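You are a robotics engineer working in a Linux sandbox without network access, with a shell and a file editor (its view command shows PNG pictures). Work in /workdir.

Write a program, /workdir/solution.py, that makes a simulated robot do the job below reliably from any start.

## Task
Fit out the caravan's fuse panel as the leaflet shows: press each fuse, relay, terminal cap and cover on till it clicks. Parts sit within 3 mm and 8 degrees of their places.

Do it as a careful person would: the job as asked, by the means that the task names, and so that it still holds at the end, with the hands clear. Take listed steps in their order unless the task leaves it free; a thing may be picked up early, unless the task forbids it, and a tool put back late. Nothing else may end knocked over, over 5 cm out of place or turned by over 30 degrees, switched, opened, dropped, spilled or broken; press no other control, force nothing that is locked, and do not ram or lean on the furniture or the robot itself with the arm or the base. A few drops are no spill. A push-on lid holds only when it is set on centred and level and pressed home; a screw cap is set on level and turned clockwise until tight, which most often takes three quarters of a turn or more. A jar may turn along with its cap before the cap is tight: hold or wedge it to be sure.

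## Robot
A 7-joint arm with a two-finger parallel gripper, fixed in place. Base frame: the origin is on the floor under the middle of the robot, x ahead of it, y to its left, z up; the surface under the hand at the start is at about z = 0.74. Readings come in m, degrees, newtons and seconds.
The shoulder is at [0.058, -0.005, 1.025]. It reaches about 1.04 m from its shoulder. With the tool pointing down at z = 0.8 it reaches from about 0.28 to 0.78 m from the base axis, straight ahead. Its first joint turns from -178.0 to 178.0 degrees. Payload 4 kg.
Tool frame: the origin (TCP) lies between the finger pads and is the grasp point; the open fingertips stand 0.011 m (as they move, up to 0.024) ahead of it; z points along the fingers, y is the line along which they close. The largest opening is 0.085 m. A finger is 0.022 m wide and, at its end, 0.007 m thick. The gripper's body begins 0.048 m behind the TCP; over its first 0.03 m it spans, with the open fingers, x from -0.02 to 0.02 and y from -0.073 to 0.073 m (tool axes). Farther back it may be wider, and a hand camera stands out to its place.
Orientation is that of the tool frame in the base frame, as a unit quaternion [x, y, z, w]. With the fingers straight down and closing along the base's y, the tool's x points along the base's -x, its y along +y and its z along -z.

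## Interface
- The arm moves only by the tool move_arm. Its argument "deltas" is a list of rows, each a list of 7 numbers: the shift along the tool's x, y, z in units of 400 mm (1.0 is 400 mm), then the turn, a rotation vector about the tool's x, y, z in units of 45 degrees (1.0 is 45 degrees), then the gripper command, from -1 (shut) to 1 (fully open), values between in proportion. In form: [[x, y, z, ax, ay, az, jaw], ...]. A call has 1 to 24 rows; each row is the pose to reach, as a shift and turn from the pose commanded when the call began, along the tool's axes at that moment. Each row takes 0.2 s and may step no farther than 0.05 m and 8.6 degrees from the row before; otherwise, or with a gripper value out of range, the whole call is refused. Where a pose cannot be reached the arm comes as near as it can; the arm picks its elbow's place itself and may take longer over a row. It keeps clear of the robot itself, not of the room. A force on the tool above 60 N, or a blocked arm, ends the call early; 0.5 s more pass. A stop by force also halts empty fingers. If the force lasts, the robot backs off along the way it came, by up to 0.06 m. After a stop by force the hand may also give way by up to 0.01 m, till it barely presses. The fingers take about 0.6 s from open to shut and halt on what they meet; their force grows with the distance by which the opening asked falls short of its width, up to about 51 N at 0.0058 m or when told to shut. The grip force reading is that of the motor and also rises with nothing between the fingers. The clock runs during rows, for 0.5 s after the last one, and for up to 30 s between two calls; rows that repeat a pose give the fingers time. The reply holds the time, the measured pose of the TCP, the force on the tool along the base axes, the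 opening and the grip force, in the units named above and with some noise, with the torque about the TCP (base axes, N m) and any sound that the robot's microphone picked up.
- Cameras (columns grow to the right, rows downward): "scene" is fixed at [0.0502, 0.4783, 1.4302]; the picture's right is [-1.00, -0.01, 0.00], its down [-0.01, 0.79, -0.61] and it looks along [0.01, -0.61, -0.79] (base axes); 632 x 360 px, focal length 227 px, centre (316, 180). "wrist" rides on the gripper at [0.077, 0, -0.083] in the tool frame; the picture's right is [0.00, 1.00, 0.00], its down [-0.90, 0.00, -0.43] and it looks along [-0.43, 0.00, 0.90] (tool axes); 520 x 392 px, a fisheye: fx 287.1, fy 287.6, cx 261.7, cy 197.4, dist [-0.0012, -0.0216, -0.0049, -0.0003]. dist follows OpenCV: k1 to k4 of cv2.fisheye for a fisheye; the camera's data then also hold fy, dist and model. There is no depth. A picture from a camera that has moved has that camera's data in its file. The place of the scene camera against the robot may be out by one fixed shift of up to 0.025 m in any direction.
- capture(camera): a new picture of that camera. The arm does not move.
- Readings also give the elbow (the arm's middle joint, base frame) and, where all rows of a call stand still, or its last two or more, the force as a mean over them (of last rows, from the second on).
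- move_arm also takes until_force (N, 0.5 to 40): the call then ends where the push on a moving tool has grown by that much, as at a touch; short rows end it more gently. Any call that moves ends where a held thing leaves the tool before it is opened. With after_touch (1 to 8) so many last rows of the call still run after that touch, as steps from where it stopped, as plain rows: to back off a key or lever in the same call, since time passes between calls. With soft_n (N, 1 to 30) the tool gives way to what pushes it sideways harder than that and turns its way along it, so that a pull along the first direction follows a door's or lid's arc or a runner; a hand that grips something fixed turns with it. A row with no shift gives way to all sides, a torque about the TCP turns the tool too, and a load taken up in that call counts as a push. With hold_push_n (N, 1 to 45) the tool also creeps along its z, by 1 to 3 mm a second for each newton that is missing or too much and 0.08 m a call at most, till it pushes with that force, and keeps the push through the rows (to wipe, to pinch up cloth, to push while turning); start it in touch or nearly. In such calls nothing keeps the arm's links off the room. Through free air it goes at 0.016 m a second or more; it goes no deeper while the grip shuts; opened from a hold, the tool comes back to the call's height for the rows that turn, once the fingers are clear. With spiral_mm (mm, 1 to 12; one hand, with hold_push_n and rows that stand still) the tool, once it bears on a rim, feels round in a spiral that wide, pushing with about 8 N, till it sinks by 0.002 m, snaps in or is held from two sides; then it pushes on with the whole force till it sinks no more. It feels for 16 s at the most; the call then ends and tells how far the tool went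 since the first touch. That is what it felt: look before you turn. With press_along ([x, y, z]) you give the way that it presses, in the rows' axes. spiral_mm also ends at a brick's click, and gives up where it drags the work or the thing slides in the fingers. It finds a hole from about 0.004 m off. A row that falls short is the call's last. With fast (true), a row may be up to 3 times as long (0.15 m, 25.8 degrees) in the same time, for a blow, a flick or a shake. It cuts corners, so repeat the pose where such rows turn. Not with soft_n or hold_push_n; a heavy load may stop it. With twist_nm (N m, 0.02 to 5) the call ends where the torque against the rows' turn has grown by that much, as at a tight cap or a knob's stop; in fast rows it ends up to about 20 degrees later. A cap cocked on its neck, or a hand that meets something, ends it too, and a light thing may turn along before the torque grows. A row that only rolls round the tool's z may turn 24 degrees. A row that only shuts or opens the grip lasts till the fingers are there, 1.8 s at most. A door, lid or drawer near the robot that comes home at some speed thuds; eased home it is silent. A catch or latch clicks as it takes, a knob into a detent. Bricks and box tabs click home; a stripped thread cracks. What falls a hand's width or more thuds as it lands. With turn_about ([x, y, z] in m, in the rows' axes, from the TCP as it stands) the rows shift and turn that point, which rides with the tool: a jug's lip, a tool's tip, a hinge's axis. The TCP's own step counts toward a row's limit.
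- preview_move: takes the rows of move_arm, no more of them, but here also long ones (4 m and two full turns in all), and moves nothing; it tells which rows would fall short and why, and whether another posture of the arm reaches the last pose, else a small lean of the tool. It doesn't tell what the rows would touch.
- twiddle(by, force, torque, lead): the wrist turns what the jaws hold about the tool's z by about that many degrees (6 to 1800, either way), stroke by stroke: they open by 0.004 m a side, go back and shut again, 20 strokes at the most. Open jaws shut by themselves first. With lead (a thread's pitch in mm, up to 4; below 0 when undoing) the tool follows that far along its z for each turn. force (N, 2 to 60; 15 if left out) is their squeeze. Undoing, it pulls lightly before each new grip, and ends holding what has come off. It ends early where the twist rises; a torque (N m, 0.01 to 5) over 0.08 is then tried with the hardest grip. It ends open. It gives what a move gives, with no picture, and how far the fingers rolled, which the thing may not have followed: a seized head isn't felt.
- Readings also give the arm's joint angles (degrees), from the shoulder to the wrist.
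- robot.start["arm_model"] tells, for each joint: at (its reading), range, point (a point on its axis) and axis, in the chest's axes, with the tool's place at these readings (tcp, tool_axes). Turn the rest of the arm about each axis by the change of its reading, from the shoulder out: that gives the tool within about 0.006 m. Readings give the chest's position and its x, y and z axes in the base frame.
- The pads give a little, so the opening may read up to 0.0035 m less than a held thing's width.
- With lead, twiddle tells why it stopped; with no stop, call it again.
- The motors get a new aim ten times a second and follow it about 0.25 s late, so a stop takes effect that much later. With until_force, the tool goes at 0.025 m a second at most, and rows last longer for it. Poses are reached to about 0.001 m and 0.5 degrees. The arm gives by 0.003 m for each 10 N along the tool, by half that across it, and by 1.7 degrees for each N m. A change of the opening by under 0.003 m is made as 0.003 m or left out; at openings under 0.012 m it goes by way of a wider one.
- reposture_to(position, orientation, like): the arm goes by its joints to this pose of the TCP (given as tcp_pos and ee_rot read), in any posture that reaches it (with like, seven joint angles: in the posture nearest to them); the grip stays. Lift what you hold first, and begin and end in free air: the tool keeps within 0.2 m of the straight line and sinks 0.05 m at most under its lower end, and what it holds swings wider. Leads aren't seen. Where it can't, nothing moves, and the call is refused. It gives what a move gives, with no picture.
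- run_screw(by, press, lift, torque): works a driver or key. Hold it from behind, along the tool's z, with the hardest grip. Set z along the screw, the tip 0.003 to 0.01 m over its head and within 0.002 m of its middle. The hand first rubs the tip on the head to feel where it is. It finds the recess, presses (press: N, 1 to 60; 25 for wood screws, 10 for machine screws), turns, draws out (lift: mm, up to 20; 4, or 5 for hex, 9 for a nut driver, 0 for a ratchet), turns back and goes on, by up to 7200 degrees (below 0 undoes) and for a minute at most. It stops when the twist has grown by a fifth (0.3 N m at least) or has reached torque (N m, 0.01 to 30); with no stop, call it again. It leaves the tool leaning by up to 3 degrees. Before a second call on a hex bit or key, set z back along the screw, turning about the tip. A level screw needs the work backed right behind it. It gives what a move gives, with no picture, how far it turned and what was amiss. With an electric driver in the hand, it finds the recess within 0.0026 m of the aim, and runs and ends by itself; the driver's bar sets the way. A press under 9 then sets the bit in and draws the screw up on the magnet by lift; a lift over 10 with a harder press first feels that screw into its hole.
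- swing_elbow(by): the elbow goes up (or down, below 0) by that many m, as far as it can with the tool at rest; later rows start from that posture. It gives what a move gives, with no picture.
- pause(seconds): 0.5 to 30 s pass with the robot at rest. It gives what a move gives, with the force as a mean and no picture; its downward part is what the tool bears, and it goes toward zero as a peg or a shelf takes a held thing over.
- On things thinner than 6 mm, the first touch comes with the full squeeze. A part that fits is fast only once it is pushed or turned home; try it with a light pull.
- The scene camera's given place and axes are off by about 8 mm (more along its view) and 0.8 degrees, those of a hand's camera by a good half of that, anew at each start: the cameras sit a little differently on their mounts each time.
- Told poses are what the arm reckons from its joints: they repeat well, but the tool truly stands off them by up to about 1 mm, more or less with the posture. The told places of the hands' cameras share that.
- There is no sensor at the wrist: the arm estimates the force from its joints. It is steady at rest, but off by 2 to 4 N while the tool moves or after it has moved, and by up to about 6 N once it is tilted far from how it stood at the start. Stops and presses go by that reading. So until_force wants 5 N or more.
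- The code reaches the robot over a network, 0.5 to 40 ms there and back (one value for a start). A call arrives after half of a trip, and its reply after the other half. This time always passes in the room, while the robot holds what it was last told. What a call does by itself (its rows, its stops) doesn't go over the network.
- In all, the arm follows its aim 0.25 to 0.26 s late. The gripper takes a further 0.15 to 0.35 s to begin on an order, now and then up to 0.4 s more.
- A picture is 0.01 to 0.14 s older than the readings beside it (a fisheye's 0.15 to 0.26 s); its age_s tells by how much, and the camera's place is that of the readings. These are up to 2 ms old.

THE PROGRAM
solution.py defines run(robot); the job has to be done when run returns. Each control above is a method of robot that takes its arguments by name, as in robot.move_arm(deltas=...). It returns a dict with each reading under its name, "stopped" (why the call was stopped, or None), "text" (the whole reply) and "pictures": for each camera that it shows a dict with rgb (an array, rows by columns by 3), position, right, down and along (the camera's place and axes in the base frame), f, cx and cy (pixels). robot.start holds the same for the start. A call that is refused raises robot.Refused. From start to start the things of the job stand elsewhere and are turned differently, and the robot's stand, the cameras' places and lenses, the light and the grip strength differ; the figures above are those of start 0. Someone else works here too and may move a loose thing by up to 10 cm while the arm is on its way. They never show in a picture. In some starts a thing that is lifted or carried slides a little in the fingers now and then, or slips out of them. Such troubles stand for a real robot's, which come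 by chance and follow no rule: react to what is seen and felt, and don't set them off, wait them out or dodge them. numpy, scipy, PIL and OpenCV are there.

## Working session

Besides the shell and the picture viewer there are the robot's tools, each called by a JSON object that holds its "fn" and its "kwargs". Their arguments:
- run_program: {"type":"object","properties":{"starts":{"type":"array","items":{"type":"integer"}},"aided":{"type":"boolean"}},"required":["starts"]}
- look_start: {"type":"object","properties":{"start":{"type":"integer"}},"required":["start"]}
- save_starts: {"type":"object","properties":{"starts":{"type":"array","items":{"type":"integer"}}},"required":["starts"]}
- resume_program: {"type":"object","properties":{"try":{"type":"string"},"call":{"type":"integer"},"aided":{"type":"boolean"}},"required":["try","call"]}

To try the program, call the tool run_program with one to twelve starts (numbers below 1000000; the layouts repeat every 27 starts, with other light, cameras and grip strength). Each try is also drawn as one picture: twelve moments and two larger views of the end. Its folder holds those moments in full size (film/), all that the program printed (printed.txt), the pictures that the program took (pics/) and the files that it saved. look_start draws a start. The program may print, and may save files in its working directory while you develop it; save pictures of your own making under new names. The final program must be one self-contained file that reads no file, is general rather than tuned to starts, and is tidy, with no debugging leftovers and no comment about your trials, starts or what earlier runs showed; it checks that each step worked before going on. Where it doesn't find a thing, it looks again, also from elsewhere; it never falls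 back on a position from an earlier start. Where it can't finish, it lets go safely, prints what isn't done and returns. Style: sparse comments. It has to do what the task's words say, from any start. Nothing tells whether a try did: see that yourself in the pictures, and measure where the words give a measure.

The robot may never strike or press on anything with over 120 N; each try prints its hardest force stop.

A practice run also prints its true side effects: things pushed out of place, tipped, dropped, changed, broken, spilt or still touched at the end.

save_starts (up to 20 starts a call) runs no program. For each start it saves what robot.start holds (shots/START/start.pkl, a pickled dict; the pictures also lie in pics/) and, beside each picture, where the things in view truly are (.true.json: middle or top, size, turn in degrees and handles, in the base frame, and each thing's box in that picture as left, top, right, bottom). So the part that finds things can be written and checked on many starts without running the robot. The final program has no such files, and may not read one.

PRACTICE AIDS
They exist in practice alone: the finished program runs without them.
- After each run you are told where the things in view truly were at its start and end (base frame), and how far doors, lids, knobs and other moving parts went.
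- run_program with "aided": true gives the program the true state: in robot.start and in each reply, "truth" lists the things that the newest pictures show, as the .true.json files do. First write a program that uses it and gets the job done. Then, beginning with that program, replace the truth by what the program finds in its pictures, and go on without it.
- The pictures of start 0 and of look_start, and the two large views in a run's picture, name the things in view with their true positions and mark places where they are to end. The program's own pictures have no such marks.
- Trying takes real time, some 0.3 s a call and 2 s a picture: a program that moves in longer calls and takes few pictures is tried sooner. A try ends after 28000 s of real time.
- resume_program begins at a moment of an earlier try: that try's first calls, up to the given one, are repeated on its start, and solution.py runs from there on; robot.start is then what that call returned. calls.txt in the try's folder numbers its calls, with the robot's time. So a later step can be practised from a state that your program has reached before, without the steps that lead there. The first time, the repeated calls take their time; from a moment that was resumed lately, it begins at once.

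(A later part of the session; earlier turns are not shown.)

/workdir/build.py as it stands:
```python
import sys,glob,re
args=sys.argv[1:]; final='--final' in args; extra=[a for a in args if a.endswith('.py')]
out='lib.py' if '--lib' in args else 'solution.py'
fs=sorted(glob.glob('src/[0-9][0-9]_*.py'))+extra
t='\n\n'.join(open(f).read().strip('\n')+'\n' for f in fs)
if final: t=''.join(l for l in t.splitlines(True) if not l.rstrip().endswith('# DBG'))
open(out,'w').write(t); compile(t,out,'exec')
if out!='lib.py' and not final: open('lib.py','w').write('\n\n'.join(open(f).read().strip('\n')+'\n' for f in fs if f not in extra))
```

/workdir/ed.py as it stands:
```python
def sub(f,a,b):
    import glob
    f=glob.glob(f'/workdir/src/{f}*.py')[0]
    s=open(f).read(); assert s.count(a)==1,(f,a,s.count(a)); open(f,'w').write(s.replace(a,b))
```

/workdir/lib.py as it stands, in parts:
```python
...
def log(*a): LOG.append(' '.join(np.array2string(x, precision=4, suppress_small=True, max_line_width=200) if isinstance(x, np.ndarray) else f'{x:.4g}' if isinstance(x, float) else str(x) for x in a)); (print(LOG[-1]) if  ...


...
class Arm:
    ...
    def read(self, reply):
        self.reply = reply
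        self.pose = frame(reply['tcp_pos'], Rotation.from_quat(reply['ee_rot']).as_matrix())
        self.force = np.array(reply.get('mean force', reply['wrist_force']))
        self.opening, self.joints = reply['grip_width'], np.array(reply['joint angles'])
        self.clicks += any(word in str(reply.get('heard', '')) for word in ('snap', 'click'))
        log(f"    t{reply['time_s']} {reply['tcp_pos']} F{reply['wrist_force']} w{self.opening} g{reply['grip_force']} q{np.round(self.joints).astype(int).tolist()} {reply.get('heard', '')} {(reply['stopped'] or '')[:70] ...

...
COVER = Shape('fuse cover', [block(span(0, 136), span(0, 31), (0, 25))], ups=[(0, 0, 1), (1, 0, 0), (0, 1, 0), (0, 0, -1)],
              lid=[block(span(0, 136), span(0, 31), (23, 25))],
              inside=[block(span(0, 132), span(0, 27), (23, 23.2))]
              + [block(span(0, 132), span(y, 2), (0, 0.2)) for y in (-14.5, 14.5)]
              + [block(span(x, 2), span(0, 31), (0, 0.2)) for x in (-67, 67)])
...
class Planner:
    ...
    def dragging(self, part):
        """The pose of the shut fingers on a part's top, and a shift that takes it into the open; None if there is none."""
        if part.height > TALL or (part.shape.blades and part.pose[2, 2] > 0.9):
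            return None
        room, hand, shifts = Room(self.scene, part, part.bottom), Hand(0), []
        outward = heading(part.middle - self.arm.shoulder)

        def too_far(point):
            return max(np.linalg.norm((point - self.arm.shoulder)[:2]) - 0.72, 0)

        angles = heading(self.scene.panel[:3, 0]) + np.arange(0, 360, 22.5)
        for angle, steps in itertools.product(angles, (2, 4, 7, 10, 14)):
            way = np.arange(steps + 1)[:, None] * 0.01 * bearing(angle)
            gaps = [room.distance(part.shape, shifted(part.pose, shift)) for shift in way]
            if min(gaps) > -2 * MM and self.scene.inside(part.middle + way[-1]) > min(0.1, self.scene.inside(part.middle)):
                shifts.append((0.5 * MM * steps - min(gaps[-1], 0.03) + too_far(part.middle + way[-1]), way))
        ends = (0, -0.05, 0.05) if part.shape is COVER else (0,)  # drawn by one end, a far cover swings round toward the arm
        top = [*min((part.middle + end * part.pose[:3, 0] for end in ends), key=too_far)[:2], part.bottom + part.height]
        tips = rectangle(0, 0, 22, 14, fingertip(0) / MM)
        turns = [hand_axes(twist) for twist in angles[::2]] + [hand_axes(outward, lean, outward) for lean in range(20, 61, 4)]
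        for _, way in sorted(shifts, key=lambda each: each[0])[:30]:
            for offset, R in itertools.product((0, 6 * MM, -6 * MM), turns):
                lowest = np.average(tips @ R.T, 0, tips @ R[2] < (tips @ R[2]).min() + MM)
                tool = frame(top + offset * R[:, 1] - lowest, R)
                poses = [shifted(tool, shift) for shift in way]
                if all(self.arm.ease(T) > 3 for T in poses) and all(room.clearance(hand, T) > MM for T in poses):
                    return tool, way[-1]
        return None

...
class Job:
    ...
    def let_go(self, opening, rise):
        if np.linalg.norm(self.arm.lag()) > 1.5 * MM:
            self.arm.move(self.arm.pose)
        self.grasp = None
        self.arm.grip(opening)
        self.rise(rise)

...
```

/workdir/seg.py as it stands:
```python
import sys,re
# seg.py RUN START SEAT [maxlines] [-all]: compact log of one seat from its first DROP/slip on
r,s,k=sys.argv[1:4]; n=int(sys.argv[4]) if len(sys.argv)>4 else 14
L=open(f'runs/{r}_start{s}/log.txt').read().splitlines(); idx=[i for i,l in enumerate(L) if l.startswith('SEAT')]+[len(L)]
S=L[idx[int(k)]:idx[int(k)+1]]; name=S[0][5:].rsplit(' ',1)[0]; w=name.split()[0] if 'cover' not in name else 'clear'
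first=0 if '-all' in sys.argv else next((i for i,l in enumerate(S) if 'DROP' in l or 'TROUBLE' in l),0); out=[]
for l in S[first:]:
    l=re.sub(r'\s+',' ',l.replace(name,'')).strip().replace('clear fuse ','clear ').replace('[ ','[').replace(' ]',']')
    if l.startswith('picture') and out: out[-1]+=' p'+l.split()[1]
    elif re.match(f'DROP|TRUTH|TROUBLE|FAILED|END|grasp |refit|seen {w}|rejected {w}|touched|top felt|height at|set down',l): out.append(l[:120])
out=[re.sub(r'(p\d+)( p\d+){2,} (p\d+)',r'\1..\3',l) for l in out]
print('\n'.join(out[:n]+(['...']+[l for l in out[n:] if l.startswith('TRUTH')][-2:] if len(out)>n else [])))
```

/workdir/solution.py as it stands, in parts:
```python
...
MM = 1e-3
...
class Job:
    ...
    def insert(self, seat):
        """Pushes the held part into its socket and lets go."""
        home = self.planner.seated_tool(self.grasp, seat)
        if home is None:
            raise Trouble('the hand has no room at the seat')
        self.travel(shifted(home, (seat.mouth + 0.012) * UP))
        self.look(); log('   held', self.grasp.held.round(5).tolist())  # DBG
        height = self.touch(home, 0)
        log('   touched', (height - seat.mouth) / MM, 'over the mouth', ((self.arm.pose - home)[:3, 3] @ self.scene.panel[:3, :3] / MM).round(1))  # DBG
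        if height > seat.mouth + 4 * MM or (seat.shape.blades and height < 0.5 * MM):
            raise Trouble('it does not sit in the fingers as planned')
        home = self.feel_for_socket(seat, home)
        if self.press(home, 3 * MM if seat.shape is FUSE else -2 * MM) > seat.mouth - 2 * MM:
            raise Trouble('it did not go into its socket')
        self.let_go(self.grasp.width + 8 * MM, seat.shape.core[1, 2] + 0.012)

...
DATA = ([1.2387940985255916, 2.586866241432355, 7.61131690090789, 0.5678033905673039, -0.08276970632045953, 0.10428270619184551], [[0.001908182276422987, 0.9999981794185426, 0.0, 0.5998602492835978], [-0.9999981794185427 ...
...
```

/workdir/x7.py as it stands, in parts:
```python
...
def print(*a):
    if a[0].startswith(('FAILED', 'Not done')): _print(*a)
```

```bash
cd /workdir && python3 - <<'EOF'
from ed import sub
sub('60', """        ends = (0, -0.05, 0.05) if part.shape is COVER else (0,)  # drawn by one end, a far cover swings round toward the arm
""", """        ends = (-0.05, 0.05) if part.shape is COVER and too_far(part.middle) else (0,)  # so it swings round toward the arm
""")
EOF
python3 seg.py 033 96 0 40 -all | cut -c1-150; python3 build.py --lib; python3 mkres.py 031_start91 63 8 8 && python3 build.py xr.py
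```

```text
seen clear cover at [0.8721 0.4753 0.7525] yaw 147.5 up [0. 0. 1.] q 0.80 n 19148 p3 p4
seen clear cover at [0.7763 0.4797 0.7525] yaw -29.2 up [0. 0. -1.] q 0.90 n 22603 p5
refit clear cover at [0.7785 0.479 0.7525] yaw -28.8 up [0. 0. -1.] q 0.81 n 7816 moved [2.1426 -0.7614 0.]
grasp fuse cover to stage cost 7.8 axis 1 lean 34 roll 112 [0.7626 0.4793 0.7728] 0.041 True
height at grasp -1.8
set down at height -1.572 p6
refit clear cover at [0.4757 0.1285 0.808] yaw 107.2 up [1. 0. 0.] q nan n 0 moved [0. 0. 0.]
grasp fuse cover to stage cost 2.6 axis 1 lean 65 roll 92 [0.4802 0.1138 0.8149] 0.041 False
height at grasp -0.8367
set down at height -2.675 p7
refit clear cover at [0.4752 0.1297 0.7525] yaw 94.9 up [0. 0. 1.] q 0.98 n 11465 moved [-0.5079 1.2127 0.]
grasp fuse cover direct cost 0.4 axis 1 lean 0 roll -103 [0.4757 0.1285 0.7726] 0.041 False
height at grasp -0.2846 p8
touched -6.199 over the mouth [0.5 -0.2 1.]
END height 0 clicks 1
```

View /workdir/runs/033_start96/film.png

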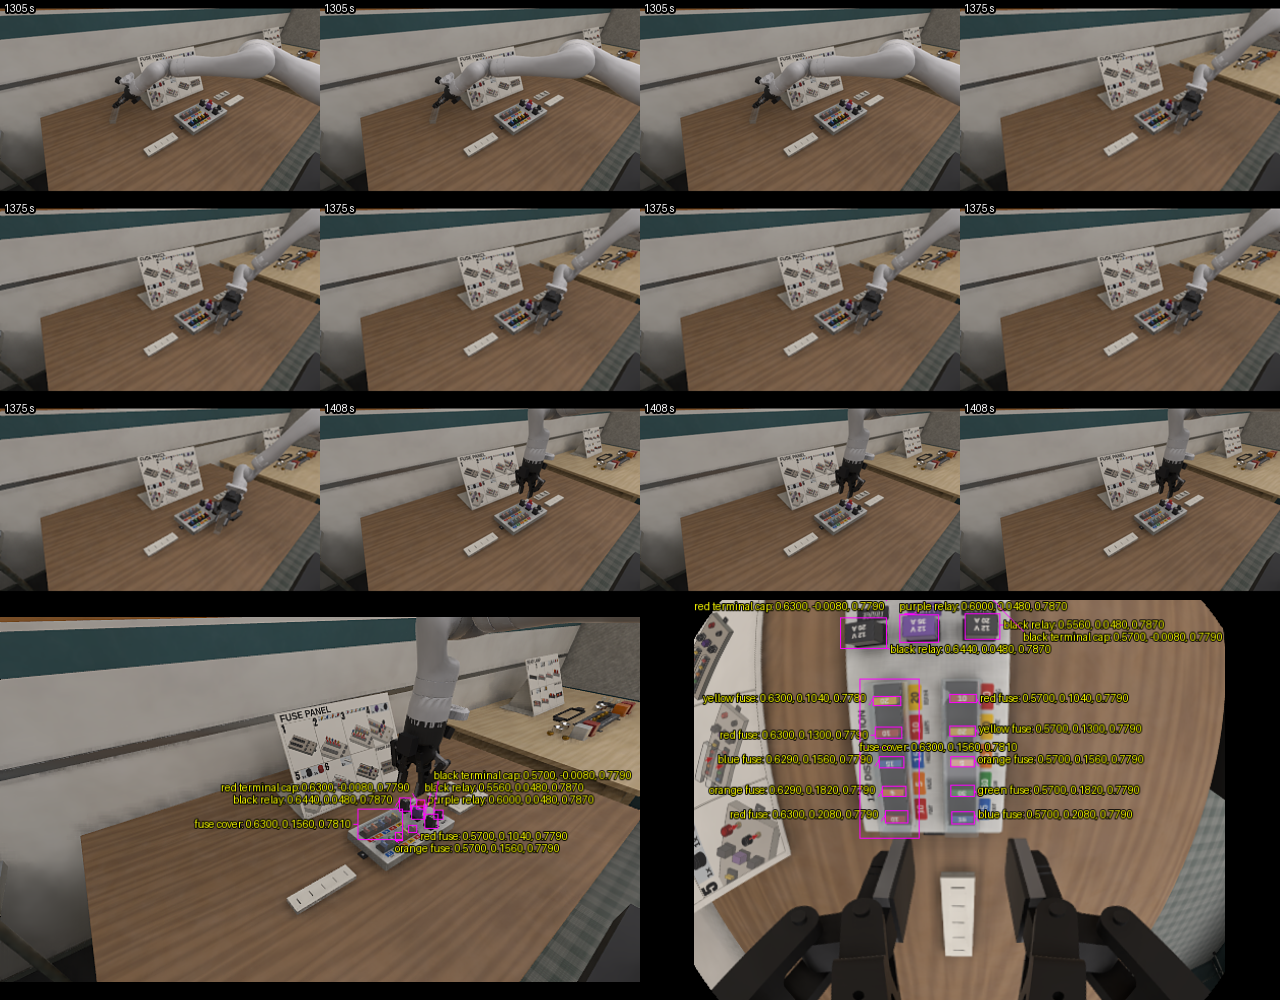

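{"fn": "resume_program", "kwargs": {"try": "031_start91", "call": 420}}

```text
start 91: the program ran to its end; ended at 620 s after 47 calls; force stops 0; side effects: none; picture: runs/034_start91/film.png
truly, at the start (base frame, m): red fuse middle [0.671, -0.155, 0.743], turned 27.0 degrees; orange fuse middle [0.695, 0.022, 0.743], turned -48.0 degrees; blue fuse middle [0.471, 0.197, 0.743], turned 35.0 degrees; red fuse middle [0.349, 0.024, 0.743], turned 170.0 degrees; yellow fuse middle [0.592, -0.164, 0.743], turned 161.0 degrees; blue fuse middle [0.682, -0.209, 0.743], turned -152.0 degrees; green fuse middle [0.615, 0.369, 0.743], turned -120.0 degrees; orange fuse middle [0.72, -0.436, 0.743], turned -1.0 degrees; yellow fuse middle [0.641, 0.027, 0.743], turned 149.0 degrees; red fuse middle [0.654, -0.081, 0.743], turned 162.0 degrees; black relay middle [0.342, -0.114, 0.748], turned -27.0 degrees; purple relay middle [0.704, -0.396, 0.748], turned 11.0 degrees; black relay middle [0.509, -0.491, 0.748], turned -136.0 degrees; red terminal cap middle [0.601, -0.408, 0.751], turned 97.0 degrees; black terminal cap middle [0.676, -0.313, 0.751], turned 35.0 degrees; fuse cover middle [0.666, 0.323, 0.752], turned 177.0 degrees
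truly, at the end (base frame, m): red fuse middle [0.58, 0.03, 0.779], turned -90.0 degrees; orange fuse middle [0.58, 0.082, 0.779], turned -90.0 degrees; blue fuse middle [0.58, 0.056, 0.779], turned -90.0 degrees; red fuse middle [0.349, 0.024, 0.743], turned 170.0 degrees; yellow fuse middle [0.58, 0.004, 0.778], turned -90.0 degrees; blue fuse middle [0.52, 0.108, 0.778], turned -90.0 degrees; green fuse middle [0.52, 0.082, 0.778], turned -90.0 degrees; orange fuse middle [0.52, 0.056, 0.778], turned -90.0 degrees; yellow fuse middle [0.52, 0.03, 0.779], turned 90.0 degrees; red fuse middle [0.58, 0.108, 0.778], turned -90.0 degrees; black relay middle [0.342, -0.114, 0.748], turned -27.0 degrees; purple relay middle [0.704, -0.396, 0.748], turned 11.0 degrees; black relay middle [0.509, -0.491, 0.748], turned -136.0 degrees; red terminal cap middle [0.601, -0.408, 0.751], turned 97.0 degrees; black terminal cap middle [0.676, -0.313, 0.751], turned 35.0 degrees; fuse cover middle [0.666, 0.323, 0.752], turned 177.0 degrees
yellow fuse in place 4 of the front row True
Every part has clicked home.
```

```bash
cd /workdir && python3 seg.py 034 91 0 40 -all | cut -c1-150; python3 seg.py 031 96 6 60 -all | cut -c1-150
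```

```text
rejected yellow [([0.407, 0.076, 0.746], np.float64(0.42))]
rejected yellow [([0.407, 0.076, 0.746], np.float64(0.42))] p3
refit yellow fuse at [0.4076 0.0782 0.7492] yaw 92.0 up [0. 0. -1.] q 0.66 n 636 moved [0.3064 2.1323 0.]
grasp fuse to stage cost 6.6 axis 1 lean 28 roll -99 [0.408 0.0668 0.7666] 0.0291 True
height at grasp -0.415
set down at height 0.02164 p4
refit yellow fuse at [0.3374 0.1415 0.7426] yaw -51.9 up [1. 0. 0.05] q 0.85 n 588 moved [3.4937 -5.1303 0.]
grasp fuse direct cost 6.4 axis 1 lean 65 roll -83 [0.3244 0.158 0.7602] 0.0291 True
height at grasp -0.1367 p5
touched -3.097 over the mouth [0.2 0.5 3.4]
top felt 3.7
END height 0.2 clicks 1
seen green fuse at [0.5238 0.3707 0.7426] yaw 43.3 up [1. 0. 0.05] q 0.97 n 1655 p61
refit green fuse at [0.5226 0.37 0.7426] yaw 43.3 up [1. 0. 0.05] q 0.97 n 694 moved [-1.1283 -0.6995 0.]
grasp fuse to stage cost 1.7 axis 1 lean 0 roll 5 [0.5205 0.368 0.7643] 0.0291 True
height at grasp -1.495
TROUBLE the part slipped out of the fingers p62 p63
seen green fuse at [0.5105 0.3773 0.7492] yaw 101.0 up [0. 0. -1.] q 0.83 n 1135 p64 p65
seen green fuse at [0.5104 0.3775 0.7492] yaw 101.7 up [0. 0. -1.] q 0.78 n 1114 p66
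refit green fuse at [0.5084 0.3764 0.7492] yaw 99.4 up [0. 0. -1.] q 0.80 n 357 moved [-1.9474 -1.1195 0.]
grasp fuse to stage cost 4.5 axis 0 lean 25 roll -30 [0.5156 0.3776 0.7667] 0.016 True
height at grasp -1.054
set down at height -0.9531 p67
refit green fuse at [0.4289 0.1869 0.7495] yaw -79.8 up [0. 1. 0.] q 0.90 n 377 moved [-3.9339 18.0699 0.]
TROUBLE it does not lie where it was expected p68 p69
seen green fuse at [0.429 0.1875 0.7492] yaw 11.5 up [0. 0. -1.] q 0.73 n 1008 p70
refit green fuse at [0.4288 0.1887 0.7492] yaw 11.7 up [0. 0. -1.] q 0.80 n 358 moved [-0.2442 1.2837 0.]
grasp fuse to stage cost 3.8 axis 0 lean 25 roll -104 [0.4303 0.1816 0.7667] 0.016 True
height at grasp -0.654
set down at height -0.6531 p71
refit green fuse at [0.4263 0.1846 0.7495] yaw -83.0 up [0. 1. 0.] q 0.81 n 379 moved [-6.2917 15.8379 0.]
grasp fuse direct cost 3.7 axis 0 lean 65 roll -106 [0.4284 0.1904 0.7602] 0.016 True
height at grasp -0.4306 p72
touched -6.285 over the mouth [-0.2 0.1 0.2]
TROUBLE it does not sit in the fingers as planned
set down at height 0.1697 p73 p74
seen green fuse at [0.4709 0.2059 0.7492] yaw 25.3 up [0. 0. -1.] q 0.79 n 939 p75
refit green fuse at [0.4704 0.2074 0.7492] yaw 25.4 up [0. 0. -1.] q 0.81 n 355 moved [-0.4418 1.5365 0.]
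grasp fuse to stage cost 3.8 axis 0 lean 25 roll -91 [0.4735 0.2009 0.7667] 0.016 True
height at grasp -0.754
set down at height -0.8531 p76
refit green fuse at [0.4269 0.1875 0.7495] yaw -88.5 up [0. 1. 0.] q 0.71 n 411 moved [-5.4371 18.7238 0.]
grasp fuse direct cost 3.7 axis 0 lean 65 roll -106 [0.4284 0.1904 0.7602] 0.016 True
height at grasp -0.3306 p77
touched -5.379 over the mouth [0.3 0.1 1.1]
top felt -3
END height -3 clicks 0
TROUBLE it did not click p78 p79
seen green fuse at [0.5378 0.1674 0.7709] yaw 46.2 up [1. 0. 0.05] q 0.90 n 2275 p80
refit green fuse at [0.5375 0.1673 0.7709] yaw 47.2 up [1. 0. 0.05] q 0.96 n 727 moved [-0.218 -0.1732 0.]
grasp fuse to stage cost 6.2 axis 1 lean 0 roll 29 [0.5293 0.1585 0.7926] 0.0291 True
height at grasp -1.695
set down at height -0.6945 p81 p82
seen green fuse at [0.4791 0.1898 0.7426] yaw -63.9 up [1. 0. 0.05] q 0.95 n 1719 p83
refit green fuse at [0.4792 0.1892 0.7426] yaw -63.9 up [1. 0. 0.05] q 0.92 n 652 moved [0.1132 -0.5622 0.]
grasp fuse direct cost 6.5 axis 1 lean 65 roll -91 [0.47 0.2081 0.7602] 0.0291 True
height at grasp -0.5367 p84
touched -0.8103 over the mouth [0.3 1.1 5.7]
END height 0 clicks 1
```

```bash
cd /workdir && python3 - <<'EOF'
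from ed import sub
sub('70', """        self.scene.things.append(part)
        self.lost_at = part.middle
        self.let_go(self.grasp.opening, 0.03)""", """        self.scene.things.append(part)
        self.lost_at, self.missed_at = part.middle, None
        self.let_go(self.grasp.opening, 0.03)""")
import re,glob,collections,numpy as np
H=collections.defaultdict(list)
for f in sorted(glob.glob('/workdir/runs/0[23]*_start*/log.txt')):
    if f.split('/')[3][:3] not in ('023','026','029','031','027','030'): continue
    L=open(f).read().splitlines(); kind=None
    for i,l in enumerate(L):
        if l.startswith('SEAT'): kind='cover' if 'cover' in l else 'fuse' if 'fuse' in l else 'relay' if 'relay' in l else 'cap'
        if l.startswith('   touched') and kind in('fuse','relay'):
            h=float(l.split()[1])+(6.5 if kind=='fuse' else 10)
            e=next((x for x in L[i:] if 'TROUBLE' in x or x.startswith('  END')),'')
            H[kind,'clicks 1' in e or 'clicks 2' in e].append(round(h,1))
for k,v in H.items(): v=sorted(v); print(k,len(v),v[:25],v[-5:])
EOF
```

```text
('fuse', True) 711 [1.6, 1.9, 2.5, 2.6, 2.6, 2.6, 2.7, 2.7, 2.7, 2.8, 2.8, 2.8, 2.8, 2.9, 2.9, 2.9, 2.9, 2.9, 2.9, 2.9, 3.0, 3.0, 3.0, 3.0, 3.1] [7.6, 7.9, 8.2, 8.2, 9.6]
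('relay', True) 210 [2.6, 2.9, 3.3, 3.3, 3.3, 3.4, 3.6, 3.8, 3.8, 3.9, 3.9, 4.0, 4.0, 4.1, 4.1, 4.2, 4.3, 4.3, 4.3, 4.3, 4.4, 4.4, 4.4, 4.4, 4.5] [8.4, 8.7, 8.9, 9.2, 9.3]
('fuse', False) 8 [0.2, 1.1, 1.5, 2.6, 3.7, 3.7, 5.7, 7.6] [2.6, 3.7, 3.7, 5.7, 7.6]
```

```bash
cd /workdir && python3 - <<'EOF'
from ed import sub
sub('70', "(seat.shape.blades and height < 0.5 * MM)", "(seat.shape.blades and height < 1.5 * MM)")
EOF
python3 build.py --lib && python3 build.py && grep -c "DATA\|deliberate" solution.py; cp -r src src_035
```

```text
0
```

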